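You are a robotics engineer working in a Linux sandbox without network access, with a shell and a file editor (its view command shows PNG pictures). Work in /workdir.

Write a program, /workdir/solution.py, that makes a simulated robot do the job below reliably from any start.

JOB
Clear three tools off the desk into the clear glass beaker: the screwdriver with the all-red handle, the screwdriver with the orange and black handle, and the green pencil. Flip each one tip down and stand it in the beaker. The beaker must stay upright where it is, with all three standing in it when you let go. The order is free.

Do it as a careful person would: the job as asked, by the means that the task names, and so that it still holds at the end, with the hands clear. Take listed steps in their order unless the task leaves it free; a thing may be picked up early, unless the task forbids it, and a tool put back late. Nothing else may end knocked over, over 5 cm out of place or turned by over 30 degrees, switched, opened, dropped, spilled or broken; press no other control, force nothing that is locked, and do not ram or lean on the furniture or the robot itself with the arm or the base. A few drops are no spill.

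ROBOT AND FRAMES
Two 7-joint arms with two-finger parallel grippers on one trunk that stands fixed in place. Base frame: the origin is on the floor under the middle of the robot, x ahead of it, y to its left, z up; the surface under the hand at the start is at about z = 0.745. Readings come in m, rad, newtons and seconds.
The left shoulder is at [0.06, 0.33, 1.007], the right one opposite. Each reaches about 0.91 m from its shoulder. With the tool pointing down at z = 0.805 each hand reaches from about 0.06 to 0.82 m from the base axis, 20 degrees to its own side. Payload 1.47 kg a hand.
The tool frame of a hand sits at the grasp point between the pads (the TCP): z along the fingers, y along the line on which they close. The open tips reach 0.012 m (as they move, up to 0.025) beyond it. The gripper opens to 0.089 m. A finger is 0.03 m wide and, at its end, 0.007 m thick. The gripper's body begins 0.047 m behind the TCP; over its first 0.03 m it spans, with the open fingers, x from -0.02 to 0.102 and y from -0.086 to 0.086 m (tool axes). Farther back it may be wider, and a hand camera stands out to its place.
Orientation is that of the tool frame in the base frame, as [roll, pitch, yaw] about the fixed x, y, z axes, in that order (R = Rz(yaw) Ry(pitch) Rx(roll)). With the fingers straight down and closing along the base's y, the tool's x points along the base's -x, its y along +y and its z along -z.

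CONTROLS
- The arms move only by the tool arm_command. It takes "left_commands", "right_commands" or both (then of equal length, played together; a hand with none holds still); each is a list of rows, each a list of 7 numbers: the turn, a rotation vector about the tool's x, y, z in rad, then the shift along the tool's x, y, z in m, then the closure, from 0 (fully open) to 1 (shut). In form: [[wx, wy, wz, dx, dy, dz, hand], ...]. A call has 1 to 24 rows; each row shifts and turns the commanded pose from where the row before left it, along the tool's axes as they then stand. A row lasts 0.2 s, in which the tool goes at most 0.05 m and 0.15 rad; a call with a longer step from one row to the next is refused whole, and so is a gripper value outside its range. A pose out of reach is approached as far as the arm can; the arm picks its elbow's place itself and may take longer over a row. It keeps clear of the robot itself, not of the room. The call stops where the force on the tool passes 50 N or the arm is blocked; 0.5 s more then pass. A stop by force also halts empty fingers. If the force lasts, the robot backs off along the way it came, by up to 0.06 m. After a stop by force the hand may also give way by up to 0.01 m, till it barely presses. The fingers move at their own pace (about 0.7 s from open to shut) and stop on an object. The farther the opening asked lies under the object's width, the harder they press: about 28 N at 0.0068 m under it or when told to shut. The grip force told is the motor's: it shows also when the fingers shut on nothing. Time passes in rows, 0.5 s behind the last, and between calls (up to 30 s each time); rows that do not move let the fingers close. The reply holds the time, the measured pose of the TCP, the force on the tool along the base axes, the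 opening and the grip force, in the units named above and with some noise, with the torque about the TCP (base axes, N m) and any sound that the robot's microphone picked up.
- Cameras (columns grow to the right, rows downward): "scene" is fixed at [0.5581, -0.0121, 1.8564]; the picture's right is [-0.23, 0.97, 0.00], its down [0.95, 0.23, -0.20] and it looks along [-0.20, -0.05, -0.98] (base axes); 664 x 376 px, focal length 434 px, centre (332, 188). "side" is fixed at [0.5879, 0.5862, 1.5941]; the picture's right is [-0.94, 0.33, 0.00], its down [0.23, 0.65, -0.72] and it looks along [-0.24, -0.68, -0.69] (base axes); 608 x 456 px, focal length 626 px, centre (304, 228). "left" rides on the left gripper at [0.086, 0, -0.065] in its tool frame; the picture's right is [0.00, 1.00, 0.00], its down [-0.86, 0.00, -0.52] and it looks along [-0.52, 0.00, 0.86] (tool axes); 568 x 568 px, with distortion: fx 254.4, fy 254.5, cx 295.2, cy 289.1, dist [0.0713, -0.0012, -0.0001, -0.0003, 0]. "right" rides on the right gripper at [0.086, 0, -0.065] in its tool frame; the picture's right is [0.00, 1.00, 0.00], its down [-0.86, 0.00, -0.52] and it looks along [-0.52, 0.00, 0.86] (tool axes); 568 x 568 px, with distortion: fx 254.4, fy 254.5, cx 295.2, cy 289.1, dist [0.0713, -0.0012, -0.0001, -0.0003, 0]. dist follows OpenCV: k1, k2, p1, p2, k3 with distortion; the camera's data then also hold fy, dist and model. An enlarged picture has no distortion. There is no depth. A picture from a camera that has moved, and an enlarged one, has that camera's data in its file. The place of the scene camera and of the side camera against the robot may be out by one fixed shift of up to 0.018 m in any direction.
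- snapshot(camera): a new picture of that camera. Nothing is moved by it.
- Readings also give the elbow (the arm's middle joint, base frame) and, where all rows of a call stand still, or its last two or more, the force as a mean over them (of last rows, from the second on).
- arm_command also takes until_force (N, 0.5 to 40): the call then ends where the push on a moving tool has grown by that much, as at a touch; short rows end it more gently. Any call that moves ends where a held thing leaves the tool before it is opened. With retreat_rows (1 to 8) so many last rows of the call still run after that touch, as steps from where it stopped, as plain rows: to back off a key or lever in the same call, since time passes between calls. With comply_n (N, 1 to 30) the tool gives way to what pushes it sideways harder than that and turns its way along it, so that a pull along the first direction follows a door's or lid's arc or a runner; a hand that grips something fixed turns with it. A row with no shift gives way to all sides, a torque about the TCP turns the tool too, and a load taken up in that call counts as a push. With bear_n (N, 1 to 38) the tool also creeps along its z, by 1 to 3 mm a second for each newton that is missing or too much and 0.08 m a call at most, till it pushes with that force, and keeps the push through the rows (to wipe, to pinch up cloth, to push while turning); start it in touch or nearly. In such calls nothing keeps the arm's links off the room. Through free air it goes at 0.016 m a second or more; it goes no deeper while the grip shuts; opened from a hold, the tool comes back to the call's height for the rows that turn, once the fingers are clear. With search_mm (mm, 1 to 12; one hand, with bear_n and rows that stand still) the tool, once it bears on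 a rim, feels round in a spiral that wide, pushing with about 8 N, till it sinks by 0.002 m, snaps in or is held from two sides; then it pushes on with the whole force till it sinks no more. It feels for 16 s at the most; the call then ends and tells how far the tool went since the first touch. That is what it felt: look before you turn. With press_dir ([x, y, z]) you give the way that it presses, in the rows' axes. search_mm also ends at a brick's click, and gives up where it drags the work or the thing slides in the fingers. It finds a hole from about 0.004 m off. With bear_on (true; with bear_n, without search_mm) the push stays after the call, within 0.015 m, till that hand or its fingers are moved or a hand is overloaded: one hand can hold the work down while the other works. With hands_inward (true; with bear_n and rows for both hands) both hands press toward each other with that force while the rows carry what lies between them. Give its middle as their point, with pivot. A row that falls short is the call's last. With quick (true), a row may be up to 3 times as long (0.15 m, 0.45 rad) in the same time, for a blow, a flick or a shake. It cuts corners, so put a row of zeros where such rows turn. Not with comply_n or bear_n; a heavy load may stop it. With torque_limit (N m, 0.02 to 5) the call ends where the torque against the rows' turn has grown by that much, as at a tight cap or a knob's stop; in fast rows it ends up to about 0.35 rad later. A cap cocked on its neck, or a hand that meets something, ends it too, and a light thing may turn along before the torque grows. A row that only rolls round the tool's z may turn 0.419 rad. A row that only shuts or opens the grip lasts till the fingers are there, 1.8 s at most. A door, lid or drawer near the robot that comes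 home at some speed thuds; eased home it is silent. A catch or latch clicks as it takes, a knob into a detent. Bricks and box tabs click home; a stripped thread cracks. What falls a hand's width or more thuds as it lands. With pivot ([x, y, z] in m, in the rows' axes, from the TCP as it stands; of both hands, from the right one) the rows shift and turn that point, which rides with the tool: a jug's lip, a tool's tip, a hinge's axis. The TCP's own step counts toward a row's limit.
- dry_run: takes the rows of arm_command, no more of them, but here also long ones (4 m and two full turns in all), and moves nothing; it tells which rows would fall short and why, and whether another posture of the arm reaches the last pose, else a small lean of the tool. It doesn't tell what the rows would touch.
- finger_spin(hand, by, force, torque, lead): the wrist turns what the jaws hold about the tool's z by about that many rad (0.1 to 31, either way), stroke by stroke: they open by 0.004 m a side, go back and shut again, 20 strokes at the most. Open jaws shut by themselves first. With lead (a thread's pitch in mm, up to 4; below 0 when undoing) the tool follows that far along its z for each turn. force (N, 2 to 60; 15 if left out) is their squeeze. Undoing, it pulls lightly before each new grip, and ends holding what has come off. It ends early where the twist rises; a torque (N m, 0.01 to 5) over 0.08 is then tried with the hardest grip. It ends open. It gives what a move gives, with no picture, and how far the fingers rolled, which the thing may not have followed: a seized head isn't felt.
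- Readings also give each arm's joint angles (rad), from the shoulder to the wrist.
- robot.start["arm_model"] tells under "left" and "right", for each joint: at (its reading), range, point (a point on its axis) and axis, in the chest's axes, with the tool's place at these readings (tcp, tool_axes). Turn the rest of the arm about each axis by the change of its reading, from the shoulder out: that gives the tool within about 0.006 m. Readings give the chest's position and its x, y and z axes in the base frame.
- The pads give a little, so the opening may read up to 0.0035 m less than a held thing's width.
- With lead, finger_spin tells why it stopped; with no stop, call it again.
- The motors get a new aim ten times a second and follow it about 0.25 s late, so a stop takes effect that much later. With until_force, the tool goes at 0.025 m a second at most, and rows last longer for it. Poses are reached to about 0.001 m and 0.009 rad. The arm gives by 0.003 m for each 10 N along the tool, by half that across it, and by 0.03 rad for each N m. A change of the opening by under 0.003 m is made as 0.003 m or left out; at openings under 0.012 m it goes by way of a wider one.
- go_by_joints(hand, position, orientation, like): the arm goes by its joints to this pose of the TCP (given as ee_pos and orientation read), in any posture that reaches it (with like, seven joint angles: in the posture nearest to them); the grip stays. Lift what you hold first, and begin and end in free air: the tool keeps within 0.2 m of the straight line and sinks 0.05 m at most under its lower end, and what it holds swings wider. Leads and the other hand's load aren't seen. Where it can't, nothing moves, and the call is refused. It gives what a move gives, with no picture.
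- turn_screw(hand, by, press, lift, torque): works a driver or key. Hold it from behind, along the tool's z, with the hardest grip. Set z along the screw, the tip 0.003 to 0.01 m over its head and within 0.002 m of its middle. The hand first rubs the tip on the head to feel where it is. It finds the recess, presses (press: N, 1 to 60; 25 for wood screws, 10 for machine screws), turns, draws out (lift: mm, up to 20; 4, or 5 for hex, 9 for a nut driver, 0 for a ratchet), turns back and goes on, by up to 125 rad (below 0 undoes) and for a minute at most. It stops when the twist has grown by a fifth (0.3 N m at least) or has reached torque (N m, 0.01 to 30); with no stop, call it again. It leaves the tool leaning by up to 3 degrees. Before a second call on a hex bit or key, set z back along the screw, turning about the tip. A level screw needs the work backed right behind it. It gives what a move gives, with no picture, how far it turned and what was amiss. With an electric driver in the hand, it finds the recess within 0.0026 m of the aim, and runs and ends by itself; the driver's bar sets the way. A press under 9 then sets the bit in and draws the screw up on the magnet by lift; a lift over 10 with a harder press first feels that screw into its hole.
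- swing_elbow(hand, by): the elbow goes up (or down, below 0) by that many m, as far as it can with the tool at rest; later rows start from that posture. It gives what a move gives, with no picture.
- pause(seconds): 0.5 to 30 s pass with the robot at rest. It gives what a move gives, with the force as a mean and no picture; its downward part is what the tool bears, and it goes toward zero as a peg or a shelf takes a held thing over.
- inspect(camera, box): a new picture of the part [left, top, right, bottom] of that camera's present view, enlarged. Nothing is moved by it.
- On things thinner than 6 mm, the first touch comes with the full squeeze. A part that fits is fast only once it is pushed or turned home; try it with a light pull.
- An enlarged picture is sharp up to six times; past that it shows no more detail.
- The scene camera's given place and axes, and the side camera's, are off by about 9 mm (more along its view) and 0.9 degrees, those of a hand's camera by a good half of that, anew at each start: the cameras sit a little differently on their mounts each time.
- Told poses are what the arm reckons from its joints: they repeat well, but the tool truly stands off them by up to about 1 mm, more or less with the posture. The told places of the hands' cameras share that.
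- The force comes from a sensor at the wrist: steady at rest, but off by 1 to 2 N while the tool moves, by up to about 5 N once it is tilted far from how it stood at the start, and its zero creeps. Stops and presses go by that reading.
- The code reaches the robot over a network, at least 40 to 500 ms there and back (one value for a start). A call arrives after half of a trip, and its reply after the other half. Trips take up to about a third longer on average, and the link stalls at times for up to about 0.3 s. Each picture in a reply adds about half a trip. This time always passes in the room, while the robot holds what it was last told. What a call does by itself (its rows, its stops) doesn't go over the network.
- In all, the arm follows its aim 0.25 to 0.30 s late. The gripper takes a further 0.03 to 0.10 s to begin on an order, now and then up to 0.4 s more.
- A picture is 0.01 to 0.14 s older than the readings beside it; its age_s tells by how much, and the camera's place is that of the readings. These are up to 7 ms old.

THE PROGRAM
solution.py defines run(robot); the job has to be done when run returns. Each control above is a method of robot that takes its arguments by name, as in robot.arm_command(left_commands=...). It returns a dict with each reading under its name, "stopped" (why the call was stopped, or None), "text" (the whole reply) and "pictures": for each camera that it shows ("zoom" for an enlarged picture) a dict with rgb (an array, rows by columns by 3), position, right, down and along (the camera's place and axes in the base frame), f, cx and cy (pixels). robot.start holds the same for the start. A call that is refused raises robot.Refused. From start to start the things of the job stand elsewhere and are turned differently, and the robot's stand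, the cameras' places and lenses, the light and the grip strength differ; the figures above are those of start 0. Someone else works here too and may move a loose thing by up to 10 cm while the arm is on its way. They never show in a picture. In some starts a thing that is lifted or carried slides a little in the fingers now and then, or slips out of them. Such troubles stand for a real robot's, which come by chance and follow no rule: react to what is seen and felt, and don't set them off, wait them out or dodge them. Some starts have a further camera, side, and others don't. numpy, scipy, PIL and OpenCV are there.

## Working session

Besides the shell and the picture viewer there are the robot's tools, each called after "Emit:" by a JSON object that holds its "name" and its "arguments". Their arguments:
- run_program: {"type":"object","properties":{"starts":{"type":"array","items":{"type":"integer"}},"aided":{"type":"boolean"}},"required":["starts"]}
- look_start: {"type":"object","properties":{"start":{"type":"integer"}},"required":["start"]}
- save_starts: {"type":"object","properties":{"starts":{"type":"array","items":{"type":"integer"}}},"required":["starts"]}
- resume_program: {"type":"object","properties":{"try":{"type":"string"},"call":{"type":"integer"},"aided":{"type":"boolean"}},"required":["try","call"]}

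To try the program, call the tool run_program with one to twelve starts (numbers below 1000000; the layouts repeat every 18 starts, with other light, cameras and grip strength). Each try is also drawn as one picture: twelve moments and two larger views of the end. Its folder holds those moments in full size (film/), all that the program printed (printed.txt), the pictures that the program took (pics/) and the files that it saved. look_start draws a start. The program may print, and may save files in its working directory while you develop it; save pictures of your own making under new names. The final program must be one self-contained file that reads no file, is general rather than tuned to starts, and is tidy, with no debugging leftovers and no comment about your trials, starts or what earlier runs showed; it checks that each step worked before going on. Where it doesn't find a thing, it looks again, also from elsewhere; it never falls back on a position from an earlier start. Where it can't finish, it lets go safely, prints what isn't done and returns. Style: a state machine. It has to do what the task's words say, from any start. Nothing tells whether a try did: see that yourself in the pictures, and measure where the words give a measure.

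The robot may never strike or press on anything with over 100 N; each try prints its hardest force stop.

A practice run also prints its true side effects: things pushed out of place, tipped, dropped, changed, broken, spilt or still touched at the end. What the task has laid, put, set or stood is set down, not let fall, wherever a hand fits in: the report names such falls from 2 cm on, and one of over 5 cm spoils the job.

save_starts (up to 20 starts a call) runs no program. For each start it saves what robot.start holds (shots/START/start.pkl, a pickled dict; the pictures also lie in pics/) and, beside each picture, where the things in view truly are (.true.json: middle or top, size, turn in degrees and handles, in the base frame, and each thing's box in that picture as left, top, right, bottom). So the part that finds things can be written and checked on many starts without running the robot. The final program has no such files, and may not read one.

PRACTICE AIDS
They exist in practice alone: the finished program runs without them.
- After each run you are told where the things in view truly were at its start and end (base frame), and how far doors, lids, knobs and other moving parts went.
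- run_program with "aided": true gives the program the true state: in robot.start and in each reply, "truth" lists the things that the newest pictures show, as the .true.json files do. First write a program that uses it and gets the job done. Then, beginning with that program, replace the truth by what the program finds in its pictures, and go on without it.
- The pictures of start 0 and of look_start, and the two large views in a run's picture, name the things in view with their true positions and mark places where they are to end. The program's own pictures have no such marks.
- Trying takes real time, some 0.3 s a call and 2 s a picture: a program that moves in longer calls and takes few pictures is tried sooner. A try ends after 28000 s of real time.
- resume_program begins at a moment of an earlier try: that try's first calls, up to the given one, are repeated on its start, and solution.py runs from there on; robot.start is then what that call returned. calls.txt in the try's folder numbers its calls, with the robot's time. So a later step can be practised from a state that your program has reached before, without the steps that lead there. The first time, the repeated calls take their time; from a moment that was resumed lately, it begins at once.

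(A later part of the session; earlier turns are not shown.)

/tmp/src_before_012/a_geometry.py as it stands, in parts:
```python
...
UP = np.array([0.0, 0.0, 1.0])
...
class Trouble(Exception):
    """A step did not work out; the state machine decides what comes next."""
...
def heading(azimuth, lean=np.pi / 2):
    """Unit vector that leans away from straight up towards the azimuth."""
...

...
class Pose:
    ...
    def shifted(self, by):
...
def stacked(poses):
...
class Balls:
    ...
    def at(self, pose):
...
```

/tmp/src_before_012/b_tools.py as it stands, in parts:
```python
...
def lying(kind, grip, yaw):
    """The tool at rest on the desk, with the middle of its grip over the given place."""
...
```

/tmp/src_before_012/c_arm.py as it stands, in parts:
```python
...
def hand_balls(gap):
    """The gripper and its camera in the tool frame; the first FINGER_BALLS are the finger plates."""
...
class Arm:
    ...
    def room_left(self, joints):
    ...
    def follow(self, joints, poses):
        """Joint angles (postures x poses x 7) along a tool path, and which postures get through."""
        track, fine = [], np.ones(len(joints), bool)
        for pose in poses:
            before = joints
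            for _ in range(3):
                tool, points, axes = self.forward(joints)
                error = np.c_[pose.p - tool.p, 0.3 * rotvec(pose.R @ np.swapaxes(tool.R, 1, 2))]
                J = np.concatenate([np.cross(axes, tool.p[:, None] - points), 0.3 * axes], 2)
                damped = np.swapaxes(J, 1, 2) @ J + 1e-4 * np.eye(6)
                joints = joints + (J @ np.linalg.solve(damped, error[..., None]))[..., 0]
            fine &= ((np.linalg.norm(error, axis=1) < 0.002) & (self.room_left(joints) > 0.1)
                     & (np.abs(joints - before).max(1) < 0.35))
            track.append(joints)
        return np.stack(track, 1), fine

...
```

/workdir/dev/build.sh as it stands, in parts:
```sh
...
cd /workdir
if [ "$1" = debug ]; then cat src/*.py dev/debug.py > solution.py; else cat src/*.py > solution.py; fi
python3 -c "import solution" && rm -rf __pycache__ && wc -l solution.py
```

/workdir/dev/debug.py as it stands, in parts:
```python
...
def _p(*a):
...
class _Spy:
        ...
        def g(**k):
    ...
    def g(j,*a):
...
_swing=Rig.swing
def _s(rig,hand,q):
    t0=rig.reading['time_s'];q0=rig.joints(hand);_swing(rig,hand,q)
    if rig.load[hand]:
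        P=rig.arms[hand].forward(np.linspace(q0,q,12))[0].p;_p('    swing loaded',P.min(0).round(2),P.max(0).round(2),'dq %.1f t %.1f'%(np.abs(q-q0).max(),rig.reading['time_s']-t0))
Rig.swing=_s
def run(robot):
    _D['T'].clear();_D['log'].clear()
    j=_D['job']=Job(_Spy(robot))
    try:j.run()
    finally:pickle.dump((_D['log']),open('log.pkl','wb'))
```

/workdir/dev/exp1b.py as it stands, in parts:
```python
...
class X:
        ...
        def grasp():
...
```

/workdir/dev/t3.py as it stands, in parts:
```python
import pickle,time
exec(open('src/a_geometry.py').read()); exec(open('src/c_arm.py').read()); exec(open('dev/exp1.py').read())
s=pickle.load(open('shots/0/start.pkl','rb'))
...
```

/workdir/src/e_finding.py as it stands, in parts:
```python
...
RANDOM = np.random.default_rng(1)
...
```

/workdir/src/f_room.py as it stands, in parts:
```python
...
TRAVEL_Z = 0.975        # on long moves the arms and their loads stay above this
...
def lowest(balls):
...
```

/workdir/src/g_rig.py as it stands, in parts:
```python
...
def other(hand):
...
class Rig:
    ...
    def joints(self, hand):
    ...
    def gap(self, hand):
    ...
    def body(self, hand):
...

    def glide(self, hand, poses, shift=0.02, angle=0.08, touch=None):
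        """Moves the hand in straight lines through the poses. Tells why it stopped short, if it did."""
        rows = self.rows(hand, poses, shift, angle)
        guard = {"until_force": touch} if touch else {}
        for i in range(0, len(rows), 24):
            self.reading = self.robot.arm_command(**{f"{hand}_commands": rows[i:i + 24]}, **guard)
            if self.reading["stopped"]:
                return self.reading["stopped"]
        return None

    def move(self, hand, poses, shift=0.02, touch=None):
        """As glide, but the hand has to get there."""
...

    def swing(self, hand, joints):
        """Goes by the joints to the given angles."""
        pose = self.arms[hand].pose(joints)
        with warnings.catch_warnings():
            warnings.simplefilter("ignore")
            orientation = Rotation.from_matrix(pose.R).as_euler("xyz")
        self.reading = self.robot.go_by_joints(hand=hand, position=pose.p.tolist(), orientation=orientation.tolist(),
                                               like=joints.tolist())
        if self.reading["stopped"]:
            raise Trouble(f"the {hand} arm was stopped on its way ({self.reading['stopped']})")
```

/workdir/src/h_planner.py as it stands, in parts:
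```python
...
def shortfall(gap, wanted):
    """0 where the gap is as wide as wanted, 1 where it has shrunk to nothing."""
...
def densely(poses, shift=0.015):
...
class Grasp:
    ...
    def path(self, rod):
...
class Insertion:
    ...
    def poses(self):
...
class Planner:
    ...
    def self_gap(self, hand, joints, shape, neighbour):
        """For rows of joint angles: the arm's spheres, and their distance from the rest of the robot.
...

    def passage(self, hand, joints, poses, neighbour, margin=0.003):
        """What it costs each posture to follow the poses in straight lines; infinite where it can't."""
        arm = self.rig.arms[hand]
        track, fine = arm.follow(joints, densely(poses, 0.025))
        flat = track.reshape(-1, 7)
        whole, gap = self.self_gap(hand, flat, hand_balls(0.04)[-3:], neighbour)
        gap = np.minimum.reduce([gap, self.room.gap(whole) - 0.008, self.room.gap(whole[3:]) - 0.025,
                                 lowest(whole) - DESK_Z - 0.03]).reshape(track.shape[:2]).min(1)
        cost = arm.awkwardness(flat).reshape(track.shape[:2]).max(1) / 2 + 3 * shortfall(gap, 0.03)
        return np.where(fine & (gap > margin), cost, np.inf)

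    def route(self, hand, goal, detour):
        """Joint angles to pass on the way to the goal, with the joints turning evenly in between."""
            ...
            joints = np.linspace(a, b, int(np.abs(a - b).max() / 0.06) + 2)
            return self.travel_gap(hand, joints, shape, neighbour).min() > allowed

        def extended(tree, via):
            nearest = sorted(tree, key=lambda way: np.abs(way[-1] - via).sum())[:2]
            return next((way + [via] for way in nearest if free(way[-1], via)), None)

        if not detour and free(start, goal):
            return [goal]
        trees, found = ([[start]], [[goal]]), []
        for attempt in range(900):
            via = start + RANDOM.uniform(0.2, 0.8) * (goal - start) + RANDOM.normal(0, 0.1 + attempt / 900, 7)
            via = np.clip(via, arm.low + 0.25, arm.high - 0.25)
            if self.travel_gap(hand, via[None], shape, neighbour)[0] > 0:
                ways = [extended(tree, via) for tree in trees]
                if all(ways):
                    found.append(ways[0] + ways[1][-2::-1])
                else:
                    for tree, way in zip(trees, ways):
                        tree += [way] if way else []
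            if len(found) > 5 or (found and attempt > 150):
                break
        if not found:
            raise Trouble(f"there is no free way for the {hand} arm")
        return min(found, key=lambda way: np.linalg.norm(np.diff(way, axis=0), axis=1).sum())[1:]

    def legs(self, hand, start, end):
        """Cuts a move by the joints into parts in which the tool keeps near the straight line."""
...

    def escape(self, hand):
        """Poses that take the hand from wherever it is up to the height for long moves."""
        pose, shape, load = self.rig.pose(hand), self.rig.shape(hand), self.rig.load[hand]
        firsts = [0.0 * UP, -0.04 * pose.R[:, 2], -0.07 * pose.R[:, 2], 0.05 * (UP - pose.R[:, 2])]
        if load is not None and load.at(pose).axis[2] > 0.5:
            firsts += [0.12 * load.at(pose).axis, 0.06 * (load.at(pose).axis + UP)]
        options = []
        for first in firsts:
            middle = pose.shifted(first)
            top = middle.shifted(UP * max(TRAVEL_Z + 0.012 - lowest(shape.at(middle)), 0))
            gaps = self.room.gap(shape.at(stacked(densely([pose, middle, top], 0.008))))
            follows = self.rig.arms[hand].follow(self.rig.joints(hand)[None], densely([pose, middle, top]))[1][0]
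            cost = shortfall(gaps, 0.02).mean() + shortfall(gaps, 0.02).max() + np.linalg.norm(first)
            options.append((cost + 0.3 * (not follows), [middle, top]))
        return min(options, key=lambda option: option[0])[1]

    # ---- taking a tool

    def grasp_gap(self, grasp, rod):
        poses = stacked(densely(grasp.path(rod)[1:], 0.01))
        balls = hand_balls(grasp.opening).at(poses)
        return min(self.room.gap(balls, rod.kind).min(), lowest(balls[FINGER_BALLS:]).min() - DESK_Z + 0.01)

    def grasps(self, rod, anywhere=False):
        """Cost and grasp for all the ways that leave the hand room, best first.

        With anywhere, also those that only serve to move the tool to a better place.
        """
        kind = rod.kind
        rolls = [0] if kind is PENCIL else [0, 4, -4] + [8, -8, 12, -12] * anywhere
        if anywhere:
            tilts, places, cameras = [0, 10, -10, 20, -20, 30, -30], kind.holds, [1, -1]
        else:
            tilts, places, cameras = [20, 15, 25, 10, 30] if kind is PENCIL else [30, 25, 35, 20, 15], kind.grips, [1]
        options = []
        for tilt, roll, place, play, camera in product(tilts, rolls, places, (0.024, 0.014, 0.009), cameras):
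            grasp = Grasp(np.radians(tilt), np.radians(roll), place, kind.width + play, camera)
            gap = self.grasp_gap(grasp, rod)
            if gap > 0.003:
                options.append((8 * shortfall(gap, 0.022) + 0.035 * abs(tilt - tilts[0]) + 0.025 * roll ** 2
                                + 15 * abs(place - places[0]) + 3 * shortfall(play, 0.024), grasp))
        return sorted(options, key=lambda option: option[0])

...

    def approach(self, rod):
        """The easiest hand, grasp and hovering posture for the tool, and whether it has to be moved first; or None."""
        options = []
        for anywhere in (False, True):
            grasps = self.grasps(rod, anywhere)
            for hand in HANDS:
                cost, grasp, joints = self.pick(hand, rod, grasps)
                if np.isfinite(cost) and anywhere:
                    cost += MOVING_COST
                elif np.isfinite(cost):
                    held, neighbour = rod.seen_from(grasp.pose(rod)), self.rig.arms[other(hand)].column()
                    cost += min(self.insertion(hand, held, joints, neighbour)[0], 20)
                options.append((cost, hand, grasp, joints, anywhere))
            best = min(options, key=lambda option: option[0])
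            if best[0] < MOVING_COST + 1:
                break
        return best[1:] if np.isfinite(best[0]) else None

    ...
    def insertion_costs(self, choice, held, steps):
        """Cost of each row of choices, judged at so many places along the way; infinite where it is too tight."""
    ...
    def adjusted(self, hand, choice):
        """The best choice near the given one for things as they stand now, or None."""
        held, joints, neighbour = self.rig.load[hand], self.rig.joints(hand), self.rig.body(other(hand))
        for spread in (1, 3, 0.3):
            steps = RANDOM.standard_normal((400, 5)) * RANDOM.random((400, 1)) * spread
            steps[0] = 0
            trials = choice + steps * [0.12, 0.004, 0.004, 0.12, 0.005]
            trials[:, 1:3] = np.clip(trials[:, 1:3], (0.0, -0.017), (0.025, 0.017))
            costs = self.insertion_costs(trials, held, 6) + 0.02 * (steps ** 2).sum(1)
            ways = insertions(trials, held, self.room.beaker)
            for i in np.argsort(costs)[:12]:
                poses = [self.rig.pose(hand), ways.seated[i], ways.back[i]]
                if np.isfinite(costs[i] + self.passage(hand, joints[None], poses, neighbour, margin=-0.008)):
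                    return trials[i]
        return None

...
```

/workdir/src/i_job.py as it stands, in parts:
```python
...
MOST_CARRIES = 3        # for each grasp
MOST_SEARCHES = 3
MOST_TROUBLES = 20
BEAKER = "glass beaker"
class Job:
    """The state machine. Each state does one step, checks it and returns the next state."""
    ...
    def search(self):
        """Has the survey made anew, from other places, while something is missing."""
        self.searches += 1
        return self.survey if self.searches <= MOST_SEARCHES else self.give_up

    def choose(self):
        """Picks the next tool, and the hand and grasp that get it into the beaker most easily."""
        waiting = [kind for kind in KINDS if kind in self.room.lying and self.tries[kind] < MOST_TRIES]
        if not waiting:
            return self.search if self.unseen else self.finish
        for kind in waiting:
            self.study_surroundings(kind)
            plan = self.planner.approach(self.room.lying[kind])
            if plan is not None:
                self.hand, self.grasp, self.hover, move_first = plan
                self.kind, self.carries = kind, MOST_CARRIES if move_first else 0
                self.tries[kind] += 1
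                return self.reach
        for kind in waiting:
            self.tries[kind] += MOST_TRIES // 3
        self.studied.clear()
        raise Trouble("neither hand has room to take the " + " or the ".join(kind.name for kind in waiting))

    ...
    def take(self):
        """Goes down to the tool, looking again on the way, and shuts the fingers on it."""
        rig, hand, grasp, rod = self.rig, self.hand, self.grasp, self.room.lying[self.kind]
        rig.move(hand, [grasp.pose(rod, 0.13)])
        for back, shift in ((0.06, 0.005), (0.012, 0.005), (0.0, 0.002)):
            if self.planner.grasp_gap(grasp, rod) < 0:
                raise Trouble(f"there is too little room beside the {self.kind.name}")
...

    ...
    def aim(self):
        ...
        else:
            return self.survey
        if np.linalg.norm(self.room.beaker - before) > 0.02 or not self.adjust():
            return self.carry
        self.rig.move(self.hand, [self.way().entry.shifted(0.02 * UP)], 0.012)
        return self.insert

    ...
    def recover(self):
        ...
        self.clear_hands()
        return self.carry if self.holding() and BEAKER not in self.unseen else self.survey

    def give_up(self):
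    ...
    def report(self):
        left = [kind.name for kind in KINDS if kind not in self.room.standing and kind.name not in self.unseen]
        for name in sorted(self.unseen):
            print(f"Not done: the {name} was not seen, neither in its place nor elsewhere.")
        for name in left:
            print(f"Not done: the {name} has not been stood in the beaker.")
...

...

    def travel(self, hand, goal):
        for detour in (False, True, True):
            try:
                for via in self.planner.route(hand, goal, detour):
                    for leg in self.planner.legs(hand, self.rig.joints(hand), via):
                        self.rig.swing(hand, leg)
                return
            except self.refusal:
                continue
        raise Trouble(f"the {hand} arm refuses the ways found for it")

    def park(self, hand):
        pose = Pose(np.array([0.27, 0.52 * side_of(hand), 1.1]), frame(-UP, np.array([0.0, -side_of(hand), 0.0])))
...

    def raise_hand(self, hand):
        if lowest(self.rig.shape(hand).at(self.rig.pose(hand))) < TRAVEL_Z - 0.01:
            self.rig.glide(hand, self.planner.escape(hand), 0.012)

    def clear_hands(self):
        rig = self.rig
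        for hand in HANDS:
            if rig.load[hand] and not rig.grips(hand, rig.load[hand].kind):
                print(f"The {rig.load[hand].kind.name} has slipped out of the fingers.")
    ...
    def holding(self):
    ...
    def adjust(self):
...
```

View /workdir/dev/m.png

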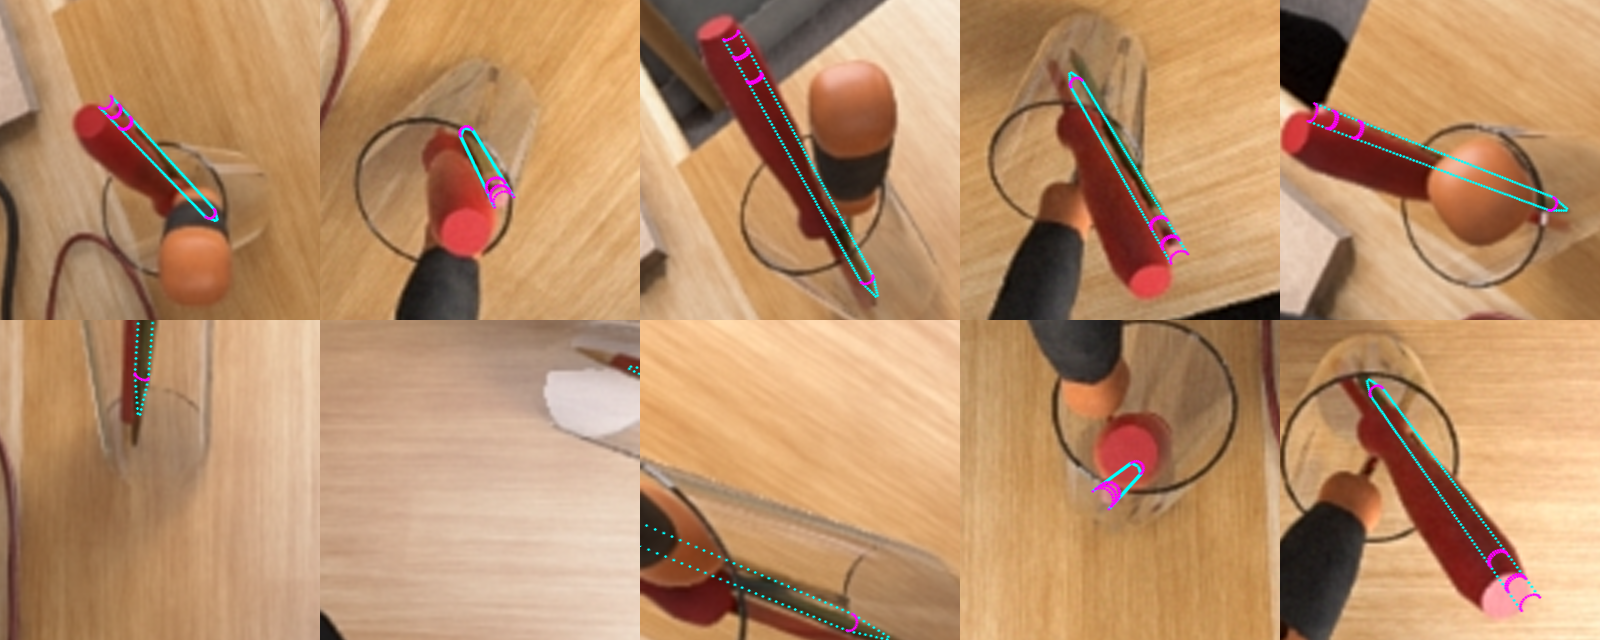

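```bash
cd /workdir && python3 - <<'EOF'
def sub(path, old, new):
    s=open(path).read()
    assert s.count(old)==1,(path,old,s.count(old))
    open(path,'w').write(s.replace(old,new))
P='src/h_planner.py';J='src/i_job.py';G='src/g_rig.py';A='src/c_arm.py'
sub(A,"""            fine &= ((np.linalg.norm(error, axis=1) < 0.002) & (self.room_left(joints) > 0.1)
                     & (np.abs(joints - before).max(1) < 0.35))
""","""            fine &= (np.linalg.norm(error, axis=1) < 0.002) & (np.abs(joints - before).max(1) < 0.35)
""")
sub(A,"and which postures get through.","and which postures get through smoothly.")
sub(P,"""    def passage(self, hand, joints, poses, neighbour, margin=0.003):""","""    def passage(self, hand, joints, poses, neighbour, least_gap=0.003, least_turn=0.18):""")
sub(P,"""        return np.where(fine & (gap > margin), cost, np.inf)""","""        return np.where(fine & (gap > least_gap) & (arm.room_left(track).min(1) > least_turn), cost, np.inf)""")
sub(P,"""                if np.isfinite(costs[i] + self.passage(hand, joints[None], poses, neighbour, margin=-0.008)):""",
"""                effort = self.passage(hand, joints[None], poses, neighbour, least_gap=-0.008, least_turn=0.04)
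                if np.isfinite(costs[i] + effort[0]):""")
sub(P,"""        \"\"\"Joint angles to pass on the way to the goal, with the joints turning evenly in between.\"\"\"""","""        \"\"\"Joint angles to pass on the way to the goal, with the joints turning evenly from one to the next.\"\"\"""")
sub(P,"""            return [goal]
        trees,""","""            return self.legs(hand, start, goal)
        trees,""")
sub(P,"""        return min(found, key=lambda way: np.linalg.norm(np.diff(way, axis=0), axis=1).sum())[1:]
""","""        way = min(found, key=lambda way: np.linalg.norm(np.diff(way, axis=0), axis=1).sum())
        return [leg for a, b in zip(way, way[1:]) for leg in self.legs(hand, a, b)]
""")
s=open(P).read();a=s.index("    def escape(self, hand):");b=s.index("    # ---- taking a tool")
s=s[:a]+'''    def escapes(self, hand):
        """Ways that take the hand from wherever it is up to the height for long moves, safest first."""
        pose, shape, load = self.rig.pose(hand), self.rig.shape(hand), self.rig.load[hand]
        firsts = [0.0 * UP, -0.04 * pose.R[:, 2], -0.07 * pose.R[:, 2], 0.05 * (UP - pose.R[:, 2]),
                  *(0.04 * heading(np.arange(0, 2 * np.pi, np.pi / 4), 1.1))]
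        if load is not None and load.at(pose).axis[2] > 0.5:
            firsts += [0.12 * load.at(pose).axis, 0.06 * (load.at(pose).axis + UP)]
        options = []
        for first in firsts:
            middle = pose.shifted(first)
            top = middle.shifted(UP * max(TRAVEL_Z + 0.012 - lowest(shape.at(middle)), 0))
            tightness = shortfall(self.room.gap(shape.at(stacked(densely([pose, middle, top], 0.003)))), 0.02)
            options.append((tightness.sum() / 50 + tightness.max() + np.linalg.norm(first), [middle, top]))
        return [way for _, way in sorted(options, key=lambda option: option[0])]

'''+s[b:]
open(P,'w').write(s)
sub(P,"""    def grasps(self, rod, anywhere=False):
        \"\"\"Cost and grasp for all the ways that leave the hand room, best first.
""","""    def grasps(self, rod, anywhere, variety):
        \"\"\"Cost and grasp for all the ways that leave the hand room, best first, shuffled by so much variety.
""")
sub(P,"""                options.append((8 * shortfall(gap, 0.022) + 0.035 * abs(tilt - tilts[0]) + 0.025 * roll ** 2
                                + 15 * abs(place - places[0]) + 3 * shortfall(play, 0.024), grasp))
""","""                cost = (8 * shortfall(gap, 0.022) + 0.035 * abs(tilt - tilts[0]) + 0.025 * roll ** 2
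                        + 15 * abs(place - places[0]) + 3 * shortfall(play, 0.024))
                options.append((cost + variety * RANDOM.random(), grasp))
""")
sub(P,"def approach(self, rod):","def approach(self, rod, variety):")
sub(P,"grasps = self.grasps(rod, anywhere)","grasps = self.grasps(rod, anywhere, variety)")
sub(J,"plan = self.planner.approach(self.room.lying[kind])","plan = self.planner.approach(self.room.lying[kind], variety=2 * max(self.tries[kind] - 2, 0))")

s=open(G).read();a=s.index("    def swing(self, hand, joints):")
s=s[:a]+'''    def swing(self, hand, joints):
        """Goes by the joints to the given angles, in halves if the whole is refused. Tells whether it got there."""
        start, pose = self.joints(hand), self.arms[hand].pose(joints)
        with warnings.catch_warnings():
            warnings.simplefilter("ignore")
            orientation = Rotation.from_matrix(pose.R).as_euler("xyz").tolist()
        try:
            self.reading = self.robot.go_by_joints(hand=hand, position=pose.p.tolist(), orientation=orientation,
                                                   like=joints.tolist())
        except self.robot.Refused:
            return (np.abs(joints - start).max() > 0.35 and self.swing(hand, (start + joints) / 2)
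                    and self.swing(hand, joints))
        if self.reading["stopped"]:
            raise Trouble(f"the {hand} arm was stopped on its way ({self.reading['stopped']})")
        return np.abs(joints - self.joints(hand)).max() < min(0.3, 0.1 + 0.3 * np.abs(joints - start).max())
'''
open(G,'w').write(s)
sub(G,"""    def glide(self, hand, poses,""","""    def reaches(self, hand, poses):
        \"\"\"Whether the robot itself finds that the hand can go through the poses in straight lines.\"\"\"
        rows = self.rows(hand, poses, 0.05, 0.3)
        return "fall short" not in self.robot.dry_run(**{f"{hand}_commands": rows})["text"]

    def glide(self, hand, poses,""")
s=open(J).read();a=s.index("    def travel(self, hand, goal):");b=s.index("    def park(self, hand):")
s=s[:a]+'''    def travel(self, hand, goal):
        """A long move, high over the desk; where the arm refuses or strays, the way is planned anew."""
        self.raise_hand(hand)
        for detour in (False, False, True, True):
            if all(self.rig.swing(hand, leg) for leg in self.planner.route(hand, goal, detour)):
                return
        raise Trouble(f"the {hand} arm does not follow the ways found for it")

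'''+s[b:]
open(J,'w').write(s)
sub(J,"""    def raise_hand(self, hand):
        if lowest(self.rig.shape(hand).at(self.rig.pose(hand))) < TRAVEL_Z - 0.01:
            self.rig.glide(hand, self.planner.escape(hand), 0.012)
""","""    def raise_hand(self, hand):
        rig = self.rig
        if lowest(rig.shape(hand).at(rig.pose(hand))) < TRAVEL_Z - 0.01:
            way = next((way for way in self.planner.escapes(hand) if rig.reaches(hand, way)), None)
            if way is None:
                raise Trouble(f"there is no way up for the {hand} hand")
            rig.move(hand, way, 0.012)
""")
sub(J,"""        if np.linalg.norm(self.room.beaker - before) > 0.02 or not self.adjust():
            return self.carry
""","""        if (np.linalg.norm(self.room.beaker - before) > 0.02 or not self.adjust()
                or not self.rig.reaches(self.hand, self.way().poses()[1:])):
            return self.carry
""")
sub(J,"""        rig.move(hand, [grasp.pose(rod, 0.13)])
        for back""","""        if not rig.reaches(hand, grasp.path(rod)[1:]):
            return self.choose
        rig.move(hand, [grasp.pose(rod, 0.13)])
        for back""")
sub(J,"        return self.carry if self.holding() and BEAKER not in self.unseen else self.survey\n","        return self.survey\n")
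sub(J,"""        for name in sorted(self.unseen):
            print(f"Not done: the {name} was not seen, neither in its place nor elsewhere.")
""","""        stood = [kind.name for kind in self.room.standing]
        for name in sorted(self.unseen):
            print(f"Not sure: the {name} was stood in the beaker but can't be made out there." if name in stood
                  else f"Not done: the {name} was not found.")
""")
sub(J,"MOST_SEARCHES = 3","MOST_SEARCHES = 2")

D='dev/debug.py'
s=open(D).read();a=s.index("def _s(rig,hand,q):");b=s.index("Rig.swing=_s")
s=s[:a]+'''def _s(rig,hand,q):
    t0=rig.reading['time_s'];q0=rig.joints(hand);ok=_swing(rig,hand,q);e=np.abs(q-rig.joints(hand)).max()
    if not ok or e>0.08:_p('   !! swing',hand,ok,'off %.2f'%e,q0.round(2),q.round(2),rig.joints(hand).round(2))
    return ok
'''+s[b:]
s=s.replace("Rig.swing=_s","""Rig.swing=_s
_adj=Job.adjust
def _ad(j):
    ok=_adj(j)
    if not ok:
        h=j.hand;w=j.way();q=j.rig.joints(h);arm=j.rig.arms[h];tr,fine=arm.follow(q[None],densely([j.rig.pose(h),w.seated,w.back],0.025));wh,g=j.planner.self_gap(h,tr[0],hand_balls(0.04)[-3:],j.rig.body(other(h)))
        _p('   !! adjust failed',j.choice,j.planner.insertion_costs(j.choice[None],j.rig.load[h],6),fine,arm.room_left(tr).min(),g.min(),j.room.gap(wh).min(),j.room.gap(wh[3:]).min(),lowest(wh).min())
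    return ok
Job.adjust=_ad""")
s=s.replace("            s.n+=1\n","            s.n+=1\n            if name=='dry_run':\n                if 'short' in r['text']:_p('   !! dry',r['text'][:200])\n                return r\n")
open(D,'w').write(s)
EOF
dev/build.sh debug; awk 'length>120{print FILENAME": "FNR": "length}' src/*.py
```

```text
1900 solution.py
```

Emit:
{"name": "run_program", "arguments": {"starts": [51,54,69,72,66,67], "aided": true}}

```text
start 51: the program ran to its end; ended at 342 s after 181 calls; force stops 0; side effects: none; picture: runs/015_start51/film.png
truly, at the start (base frame, m): insulated screwdriver middle [0.678, -0.185, 0.755], turned 103.0 degrees; glass beaker middle [0.408, -0.041, 0.8], turned -10.0 degrees; cross screwdriver middle [0.252, -0.014, 0.76], turned 136.0 degrees; pencil middle [0.31, -0.261, 0.749], turned 55.0 degrees; fuse cap middle [0.544, -0.45, 0.896], turned -91.0 degrees; amplifier power switch middle [0.539, -0.507, 0.886], turned to -18.0 degrees (shut -18.0, open 18.0); amplifier standby switch middle [0.538, -0.534, 0.892], turned to 18.0 degrees (shut -18.0, open 18.0); rectifier valve middle [0.587, -0.347, 0.833], turned -91.0 degrees; power valve middle [0.586, -0.413, 0.831], turned -91.0 degrees; speaker lead middle [0.524, -0.015, 0.748]; speaker plug middle [0.478, 0.13, 0.752], turned -177.0 degrees; power valve middle [0.584, -0.483, 0.831], turned -91.0 degrees; pine block middle [0.651, -0.315, 0.815], turned -94.0 degrees; amplifier cord middle [0.611, -0.028, 0.768]
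truly, at the end (base frame, m): insulated screwdriver middle [0.405, -0.056, 0.842], turned 48.0 degrees; glass beaker middle [0.408, -0.041, 0.8], turned -10.0 degrees; cross screwdriver middle [0.4, -0.031, 0.85], turned -67.0 degrees; pencil middle [0.423, -0.035, 0.831], turned 176.0 degrees; amplifier standby switch middle [0.538, -0.534, 0.892], turned to 18.0 degrees (shut -18.0, open 18.0); amplifier power switch middle [0.539, -0.507, 0.886], turned to -18.0 degrees (shut -18.0, open 18.0); fuse cap middle [0.544, -0.45, 0.896], turned -91.0 degrees; right power valve retainer middle [0.57, -0.474, 0.857], turned to -0.0 degrees (shut 0.0, open 14.0); spare preamp valve middle [0.535, 0.545, 0.798], turned -90.0 degrees; spare rectifier valve middle [0.53, 0.66, 0.815], turned -90.0 degrees; valve shield middle [0.582, -0.567, 0.836], turned -91.0 degrees; power valve middle [0.584, -0.483, 0.831], turned -91.0 degrees; valve shield middle [0.581, -0.613, 0.836], turned -91.0 degrees; valve rack middle [0.515, 0.6, 0.756], turned -90.0 degrees; power valve middle [0.586, -0.413, 0.831], turned -91.0 degrees; spare power valve middle [0.53, 0.72, 0.817], turned -90.0 degrees
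truly, parts that move: amplifier power switch turns from -18 (shut) to 18 (open) degrees: -18 at the start, -18 to -18 on the way, -18 at the end; amplifier standby switch turns from -18 (shut) to 18 (open) degrees: 18 at the start, 18 to 18 on the way, 18 at the end; bench outlet switch turns from -12 (shut) to 12 (open) degrees: -12 at the start, -12 to -12 on the way, -12 at the end; test button slides from 0 (shut) to 2 (open) mm: -0 at the start, -0 to -0 on the way, -0 at the end; reverb knob turns from -140 (shut) to 140 (open) degrees: -50 at the start, -50 to -50 on the way, -50 at the end; bass knob turns from -140 (shut) to 140 (open) degrees: -50 at the start, -50 to -50 on the way, -50 at the end; rectifier retainer turns from 0 (shut) to 14 (open) degrees: -0 at the start, -0 to -0 on the way, -0 at the end; left power valve retainer turns from 0 (shut) to 14 (open) degrees: -0 at the start, -0 to -0 on the way, -0 at the end
All three tools stand tip down in the beaker.

start 54: the program ran to its end; ended at 527 s after 267 calls; force stops 0; side effects: none; picture: runs/015_start54/film.png
truly, at the start (base frame, m): insulated screwdriver middle [0.678, -0.235, 0.755], turned 103.0 degrees; glass beaker middle [0.395, -0.194, 0.8], turned -78.0 degrees; cross screwdriver middle [0.375, 0.113, 0.76], turned -135.0 degrees; pencil middle [0.263, -0.079, 0.749], turned 136.0 degrees; fuse cap middle [0.544, -0.5, 0.896], turned -91.0 degrees; speaker plug middle [0.478, 0.08, 0.752], turned -177.0 degrees; rectifier valve middle [0.587, -0.397, 0.833], turned -91.0 degrees; dummy load middle [0.558, 0.16, 0.781], turned -90.0 degrees; amplifier power switch middle [0.539, -0.557, 0.886], turned to -18.0 degrees (shut -18.0, open 18.0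); power valve middle [0.586, -0.463, 0.831], turned -91.0 degrees; speaker lead middle [0.524, -0.065, 0.748]; amplifier standby switch middle [0.538, -0.584, 0.892], turned to 18.0 degrees (shut -18.0, open 18.0); pine block middle [0.651, -0.365, 0.815], turned -94.0 degrees; amplifier cord middle [0.611, -0.078, 0.768]; power valve middle [0.584, -0.533, 0.831], turned -91.0 degrees; note pad middle [0.738, -0.028, 0.857], turned -121.0 degrees
truly, at the end (base frame, m): insulated screwdriver middle [0.391, -0.209, 0.842], turned 89.0 degrees; glass beaker middle [0.395, -0.194, 0.8], turned -78.0 degrees; cross screwdriver middle [0.386, -0.177, 0.846], turned -73.0 degrees; pencil middle [0.41, -0.192, 0.83], turned 169.0 degrees; fuse cap middle [0.544, -0.5, 0.896], turned -91.0 degrees; amplifier standby switch middle [0.538, -0.584, 0.892], turned to 18.0 degrees (shut -18.0, open 18.0); amplifier power switch middle [0.539, -0.557, 0.886], turned to -18.0 degrees (shut -18.0, open 18.0); right power valve retainer middle [0.57, -0.524, 0.857], turned to -0.0 degrees (shut 0.0, open 14.0); spare rectifier valve middle [0.53, 0.61, 0.815], turned -90.0 degrees; spare preamp valve middle [0.535, 0.495, 0.798], turned -90.0 degrees; spare power valve middle [0.53, 0.67, 0.817], turned -90.0 degrees; power valve middle [0.584, -0.533, 0.831], turned -91.0 degrees; power valve middle [0.586, -0.463, 0.831], turned -91.0 degrees; valve shield middle [0.582, -0.617, 0.836], turned -91.0 degrees; valve rack middle [0.515, 0.55, 0.756], turned -90.0 degrees; rectifier valve middle [0.587, -0.397, 0.833], turned -91.0 degrees
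truly, parts that move: amplifier power switch turns from -18 (shut) to 18 (open) degrees: -18 at the start, -18 to -18 on the way, -18 at the end; amplifier standby switch turns from -18 (shut) to 18 (open) degrees: 18 at the start, 18 to 18 on the way, 18 at the end; bench outlet switch turns from -12 (shut) to 12 (open) degrees: -12 at the start, -12 to -12 on the way, -12 at the end; test button slides from 0 (shut) to 2 (open) mm: -0 at the start, -0 to -0 on the way, -0 at the end; reverb knob turns from -140 (shut) to 140 (open) degrees: -50 at the start, -50 to -50 on the way, -50 at the end; rectifier retainer turns from 0 (shut) to 14 (open) degrees: -0 at the start, -0 to -0 on the way, -0 at the end; left power valve retainer turns from 0 (shut) to 14 (open) degrees: -0 at the start, -0 to -0 on the way, -0 at the end; right power valve retainer turns from 0 (shut) to 14 (open) degrees: -0 at the start, -0 to -0 on the way, -0 at the end
insert: the way into the beaker is not as it was
insert: the way into the beaker is not as it was
All three tools stand tip down in the beaker.

start 69: the program ran to its end; ended at 331 s after 179 calls; force stops 0; side effects: none; picture: runs/015_start69/film.png
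truly, at the start (base frame, m): insulated screwdriver middle [0.678, -0.185, 0.755], turned 103.0 degrees; glass beaker middle [0.408, -0.041, 0.8], turned -10.0 degrees; cross screwdriver middle [0.252, -0.014, 0.76], turned 136.0 degrees; pencil middle [0.31, -0.261, 0.749], turned 55.0 degrees; fuse cap middle [0.544, -0.45, 0.896], turned -91.0 degrees; amplifier power switch middle [0.539, -0.507, 0.886], turned to -18.0 degrees (shut -18.0, open 18.0); rectifier valve middle [0.587, -0.347, 0.833], turned -91.0 degrees; amplifier standby switch middle [0.538, -0.534, 0.892], turned to 18.0 degrees (shut -18.0, open 18.0); power valve middle [0.586, -0.413, 0.831], turned -91.0 degrees; power valve middle [0.584, -0.483, 0.831], turned -91.0 degrees; pine block middle [0.651, -0.315, 0.815], turned -94.0 degrees; speaker plug middle [0.478, 0.13, 0.752], turned -177.0 degrees; speaker lead middle [0.524, -0.015, 0.748]
truly, at the end (base frame, m): insulated screwdriver middle [0.403, -0.056, 0.843], turned -128.0 degrees; glass beaker middle [0.408, -0.041, 0.8], turned -9.0 degrees; cross screwdriver middle [0.4, -0.032, 0.849], turned -55.0 degrees; pencil middle [0.423, -0.042, 0.83], turned 165.0 degrees; amplifier standby switch middle [0.538, -0.534, 0.892], turned to 18.0 degrees (shut -18.0, open 18.0); amplifier power switch middle [0.539, -0.507, 0.886], turned to -18.0 degrees (shut -18.0, open 18.0); fuse cap middle [0.544, -0.45, 0.896], turned -91.0 degrees; right power valve retainer middle [0.57, -0.474, 0.857], turned to -0.0 degrees (shut 0.0, open 14.0); spare preamp valve middle [0.535, 0.545, 0.798], turned -90.0 degrees; spare rectifier valve middle [0.53, 0.66, 0.815], turned -90.0 degrees; valve shield middle [0.582, -0.567, 0.836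], turned -91.0 degrees; power valve middle [0.584, -0.483, 0.831], turned -91.0 degrees; valve shield middle [0.581, -0.613, 0.836], turned -91.0 degrees; valve rack middle [0.515, 0.6, 0.756], turned -90.0 degrees; power valve middle [0.586, -0.413, 0.831], turned -91.0 degrees; spare power valve middle [0.53, 0.72, 0.817], turned -90.0 degrees
truly, parts that move: amplifier power switch turns from -18 (shut) to 18 (open) degrees: -18 at the start, -18 to -18 on the way, -18 at the end; amplifier standby switch turns from -18 (shut) to 18 (open) degrees: 18 at the start, 18 to 18 on the way, 18 at the end; bench outlet switch turns from -12 (shut) to 12 (open) degrees: -12 at the start, -12 to -12 on the way, -12 at the end; reverb knob turns from -140 (shut) to 140 (open) degrees: -50 at the start, -50 to -50 on the way, -50 at the end; rectifier retainer turns from 0 (shut) to 14 (open) degrees: -0 at the start, -0 to -0 on the way, -0 at the end; left power valve retainer turns from 0 (shut) to 14 (open) degrees: -0 at the start, -0 to -0 on the way, -0 at the end; right power valve retainer turns from 0 (shut) to 14 (open) degrees: -0 at the start, -0 to -0 on the way, -0 at the end; bass knob turns from -140 (shut) to 140 (open) degrees: -50 at the start, -50 to -50 on the way, -50 at the end
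All three tools stand tip down in the beaker.

start 72: the program ran to its end; ended at 416 s after 225 calls; force stops 0; side effects: none; picture: runs/015_start72/film.png
truly, at the start (base frame, m): insulated screwdriver middle [0.678, -0.235, 0.755], turned 103.0 degrees; glass beaker middle [0.395, -0.194, 0.8], turned -78.0 degrees; cross screwdriver middle [0.375, 0.113, 0.76], turned -135.0 degrees; pencil middle [0.263, -0.079, 0.749], turned 136.0 degrees; speaker plug middle [0.478, 0.08, 0.752], turned -177.0 degrees; fuse cap middle [0.544, -0.5, 0.896], turned -91.0 degrees; dummy load middle [0.558, 0.16, 0.781], turned -90.0 degrees; rectifier valve middle [0.587, -0.397, 0.833], turned -91.0 degrees; amplifier power switch middle [0.539, -0.557, 0.886], turned to -18.0 degrees (shut -18.0, open 18.0); speaker lead middle [0.524, -0.065, 0.748]; amplifier standby switch middle [0.538, -0.584, 0.892], turned to 18.0 degrees (shut -18.0, open 18.0); power valve middle [0.586, -0.463, 0.831], turned -91.0 degrees; amplifier cord middle [0.611, -0.078, 0.768]
truly, at the end (base frame, m): insulated screwdriver middle [0.391, -0.209, 0.842], turned 90.0 degrees; glass beaker middle [0.395, -0.194, 0.8], turned -78.0 degrees; cross screwdriver middle [0.387, -0.176, 0.846], turned -75.0 degrees; pencil middle [0.41, -0.192, 0.83], turned 169.0 degrees; fuse cap middle [0.544, -0.5, 0.896], turned -91.0 degrees; amplifier standby switch middle [0.538, -0.584, 0.892], turned to 18.0 degrees (shut -18.0, open 18.0); amplifier power switch middle [0.539, -0.557, 0.886], turned to -18.0 degrees (shut -18.0, open 18.0); right power valve retainer middle [0.57, -0.524, 0.857], turned to -0.0 degrees (shut 0.0, open 14.0); spare rectifier valve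 middle [0.53, 0.61, 0.815], turned -90.0 degrees; spare preamp valve middle [0.535, 0.495, 0.798], turned -90.0 degrees; spare power valve middle [0.53, 0.67, 0.817], turned -90.0 degrees; power valve middle [0.584, -0.533, 0.831], turned -91.0 degrees; power valve middle [0.586, -0.463, 0.831], turned -91.0 degrees; valve rack middle [0.515, 0.55, 0.756], turned -90.0 degrees; valve shield middle [0.582, -0.617, 0.836], turned -91.0 degrees; rectifier valve middle [0.587, -0.397, 0.833], turned -91.0 degrees
truly, parts that move: amplifier power switch turns from -18 (shut) to 18 (open) degrees: -18 at the start, -18 to -18 on the way, -18 at the end; amplifier standby switch turns from -18 (shut) to 18 (open) degrees: 18 at the start, 18 to 18 on the way, 18 at the end; bench outlet switch turns from -12 (shut) to 12 (open) degrees: -12 at the start, -12 to -12 on the way, -12 at the end; test button slides from 0 (shut) to 2 (open) mm: -0 at the start, -0 to -0 on the way, -0 at the end; rectifier retainer turns from 0 (shut) to 14 (open) degrees: -0 at the start, -0 to -0 on the way, -0 at the end; reverb knob turns from -140 (shut) to 140 (open) degrees: -50 at the start, -50 to -50 on the way, -50 at the end; left power valve retainer turns from 0 (shut) to 14 (open) degrees: -0 at the start, -0 to -0 on the way, -0 at the end; right power valve retainer turns from 0 (shut) to 14 (open) degrees: -0 at the start, -0 to -0 on the way, -0 at the end
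insert: the way into the beaker is not as it was
insert: the right hand did not get through (stopped in row 9 (right hand): the force on the tool changed by as much as was asked; the commanded pose now lies on the row's line, as far along as the tool got)
All three tools stand tip down in the beaker.

start 66: the program ran to its end; ended at 419 s after 202 calls; force stops 0; side effects: none; picture: runs/015_start66/film.png
truly, at the start (base frame, m): insulated screwdriver middle [0.678, -0.185, 0.755], turned 103.0 degrees; glass beaker middle [0.27, -0.04, 0.8], turned -73.0 degrees; cross screwdriver middle [0.276, 0.11, 0.76], turned 141.0 degrees; pencil middle [0.31, -0.234, 0.749], turned -16.0 degrees; fuse cap middle [0.544, -0.45, 0.896], turned -91.0 degrees; amplifier power switch middle [0.539, -0.507, 0.886], turned to -18.0 degrees (shut -18.0, open 18.0); amplifier standby switch middle [0.538, -0.534, 0.892], turned to 18.0 degrees (shut -18.0, open 18.0); power valve middle [0.586, -0.413, 0.831], turned -91.0 degrees; rectifier valve middle [0.587, -0.347, 0.833], turned -91.0 degrees; power valve middle [0.584, -0.483, 0.831], turned -91.0 degrees; amplifier chassis middle [0.636, -0.581, 0.858], turned -91.0 degrees; valve shield middle [0.582, -0.567, 0.836], turned -91.0 degrees; pine block middle [0.651, -0.315, 0.815], turned -94.0 degrees; valve shield middle [0.581, -0.613, 0.836], turned -91.0 degrees; speaker plug middle [0.478, 0.13, 0.752], turned -177.0 degrees; valve shield middle [0.58, -0.658, 0.836], turned -91.0 degrees
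truly, at the end (base frame, m): insulated screwdriver middle [0.268, -0.055, 0.843], turned 76.0 degrees; glass beaker middle [0.27, -0.04, 0.8], turned -73.0 degrees; cross screwdriver middle [0.26, -0.032, 0.85], turned -60.0 degrees; pencil middle [0.285, -0.037, 0.83], turned 177.0 degrees; amplifier standby switch middle [0.538, -0.534, 0.892], turned to 18.0 degrees (shut -18.0, open 18.0); amplifier power switch middle [0.539, -0.507, 0.886], turned to -18.0 degrees (shut -18.0, open 18.0); fuse cap middle [0.544, -0.45, 0.896], turned -91.0 degrees; right power valve retainer middle [0.57, -0.474, 0.857], turned to -0.0 degrees (shut 0.0, open 14.0); spare preamp valve middle [0.535, 0.545, 0.798], turned -90.0 degrees; spare rectifier valve middle [0.53, 0.66, 0.815], turned -90.0 degrees; valve shield middle [0.582, -0.567, 0.836], turned -91.0 degrees; power valve middle [0.584, -0.483, 0.831], turned -91.0 degrees; valve shield middle [0.581, -0.613, 0.836], turned -91.0 degrees; power valve middle [0.586, -0.413, 0.831], turned -91.0 degrees; valve rack middle [0.515, 0.6, 0.756], turned -90.0 degrees; valve shield middle [0.58, -0.658, 0.836], turned -91.0 degrees
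truly, parts that move: amplifier power switch turns from -18 (shut) to 18 (open) degrees: -18 at the start, -18 to -18 on the way, -18 at the end; amplifier standby switch turns from -18 (shut) to 18 (open) degrees: 18 at the start, 18 to 18 on the way, 18 at the end; bench outlet switch turns from -12 (shut) to 12 (open) degrees: -12 at the start, -12 to -12 on the way, -12 at the end; test button slides from 0 (shut) to 2 (open) mm: -0 at the start, -0 to -0 on the way, -0 at the end; rectifier retainer turns from 0 (shut) to 14 (open) degrees: -0 at the start, -0 to -0 on the way, -0 at the end; left power valve retainer turns from 0 (shut) to 14 (open) degrees: -0 at the start, -0 to -0 on the way, -0 at the end; right power valve retainer turns from 0 (shut) to 14 (open) degrees: -0 at the start, -0 to -0 on the way, -0 at the end; reverb knob turns from -140 (shut) to 140 (open) degrees: -50 at the start, -50 to -50 on the way, -50 at the end
lift: the right hand did not get through (stopped in row 16 (right hand): the held thing left the tool; the commanded pose is now the measured one)
The green pencil has slipped out of the fingers.
All three tools stand tip down in the beaker.

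start 67: the program ran to its end; ended at 316 s after 185 calls; force stops 0; side effects: none; picture: runs/015_start67/film.png
truly, at the start (base frame, m): insulated screwdriver middle [0.678, -0.185, 0.755], turned 103.0 degrees; glass beaker middle [0.327, 0.029, 0.8], turned -15.0 degrees; cross screwdriver middle [0.301, 0.21, 0.76], turned -56.0 degrees; pencil middle [0.314, -0.161, 0.749], turned 89.0 degrees; fuse cap middle [0.544, -0.45, 0.896], turned -91.0 degrees; rectifier valve middle [0.587, -0.347, 0.833], turned -91.0 degrees; power valve middle [0.586, -0.413, 0.831], turned -91.0 degrees; pine block middle [0.651, -0.315, 0.815], turned -94.0 degrees; amplifier power switch middle [0.539, -0.507, 0.886], turned to -18.0 degrees (shut -18.0, open 18.0); amplifier standby switch middle [0.538, -0.534, 0.892], turned to 18.0 degrees (shut -18.0, open 18.0); speaker lead middle [0.524, -0.015, 0.748]; power valve middle [0.584, -0.483, 0.831], turned -91.0 degrees; amplifier cord middle [0.611, -0.028, 0.768]; speaker plug middle [0.478, 0.13, 0.752], turned -177.0 degrees; dummy load middle [0.558, 0.21, 0.781], turned -90.0 degrees
truly, at the end (base frame, m): insulated screwdriver middle [0.316, 0.017, 0.843], turned 28.0 degrees; glass beaker middle [0.327, 0.029, 0.8], turned -15.0 degrees; cross screwdriver middle [0.322, 0.047, 0.846], turned -90.0 degrees; pencil middle [0.342, 0.032, 0.83], turned 177.0 degrees; amplifier standby switch middle [0.538, -0.534, 0.892], turned to 18.0 degrees (shut -18.0, open 18.0); amplifier power switch middle [0.539, -0.507, 0.886], turned to -18.0 degrees (shut -18.0, open 18.0); fuse cap middle [0.544, -0.45, 0.896], turned -91.0 degrees; right power valve retainer middle [0.57, -0.474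, 0.857], turned to -0.0 degrees (shut 0.0, open 14.0); spare preamp valve middle [0.535, 0.545, 0.798], turned -90.0 degrees; spare rectifier valve middle [0.53, 0.66, 0.815], turned -90.0 degrees; valve shield middle [0.582, -0.567, 0.836], turned -91.0 degrees; power valve middle [0.584, -0.483, 0.831], turned -91.0 degrees; valve shield middle [0.581, -0.613, 0.836], turned -91.0 degrees; power valve middle [0.586, -0.413, 0.831], turned -91.0 degrees; valve rack middle [0.515, 0.6, 0.756], turned -90.0 degrees; spare power valve middle [0.53, 0.72, 0.817], turned -90.0 degrees
truly, parts that move: amplifier power switch turns from -18 (shut) to 18 (open) degrees: -18 at the start, -18 to -18 on the way, -18 at the end; amplifier standby switch turns from -18 (shut) to 18 (open) degrees: 18 at the start, 18 to 18 on the way, 18 at the end; bench outlet switch turns from -12 (shut) to 12 (open) degrees: -12 at the start, -12 to -12 on the way, -12 at the end; rectifier retainer turns from 0 (shut) to 14 (open) degrees: -0 at the start, -0 to -0 on the way, -0 at the end; left power valve retainer turns from 0 (shut) to 14 (open) degrees: -0 at the start, -0 to -0 on the way, -0 at the end; test button slides from 0 (shut) to 2 (open) mm: -0 at the start, -0 to -0 on the way, -0 at the end; valve type knob turns from -50 (shut) to 100 (open) degrees: -0 at the start, -0 to -0 on the way, -0 at the end; reverb knob turns from -140 (shut) to 140 (open) degrees: -50 at the start, -50 to -50 on the way, -50 at the end
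All three tools stand tip down in the beaker.
```

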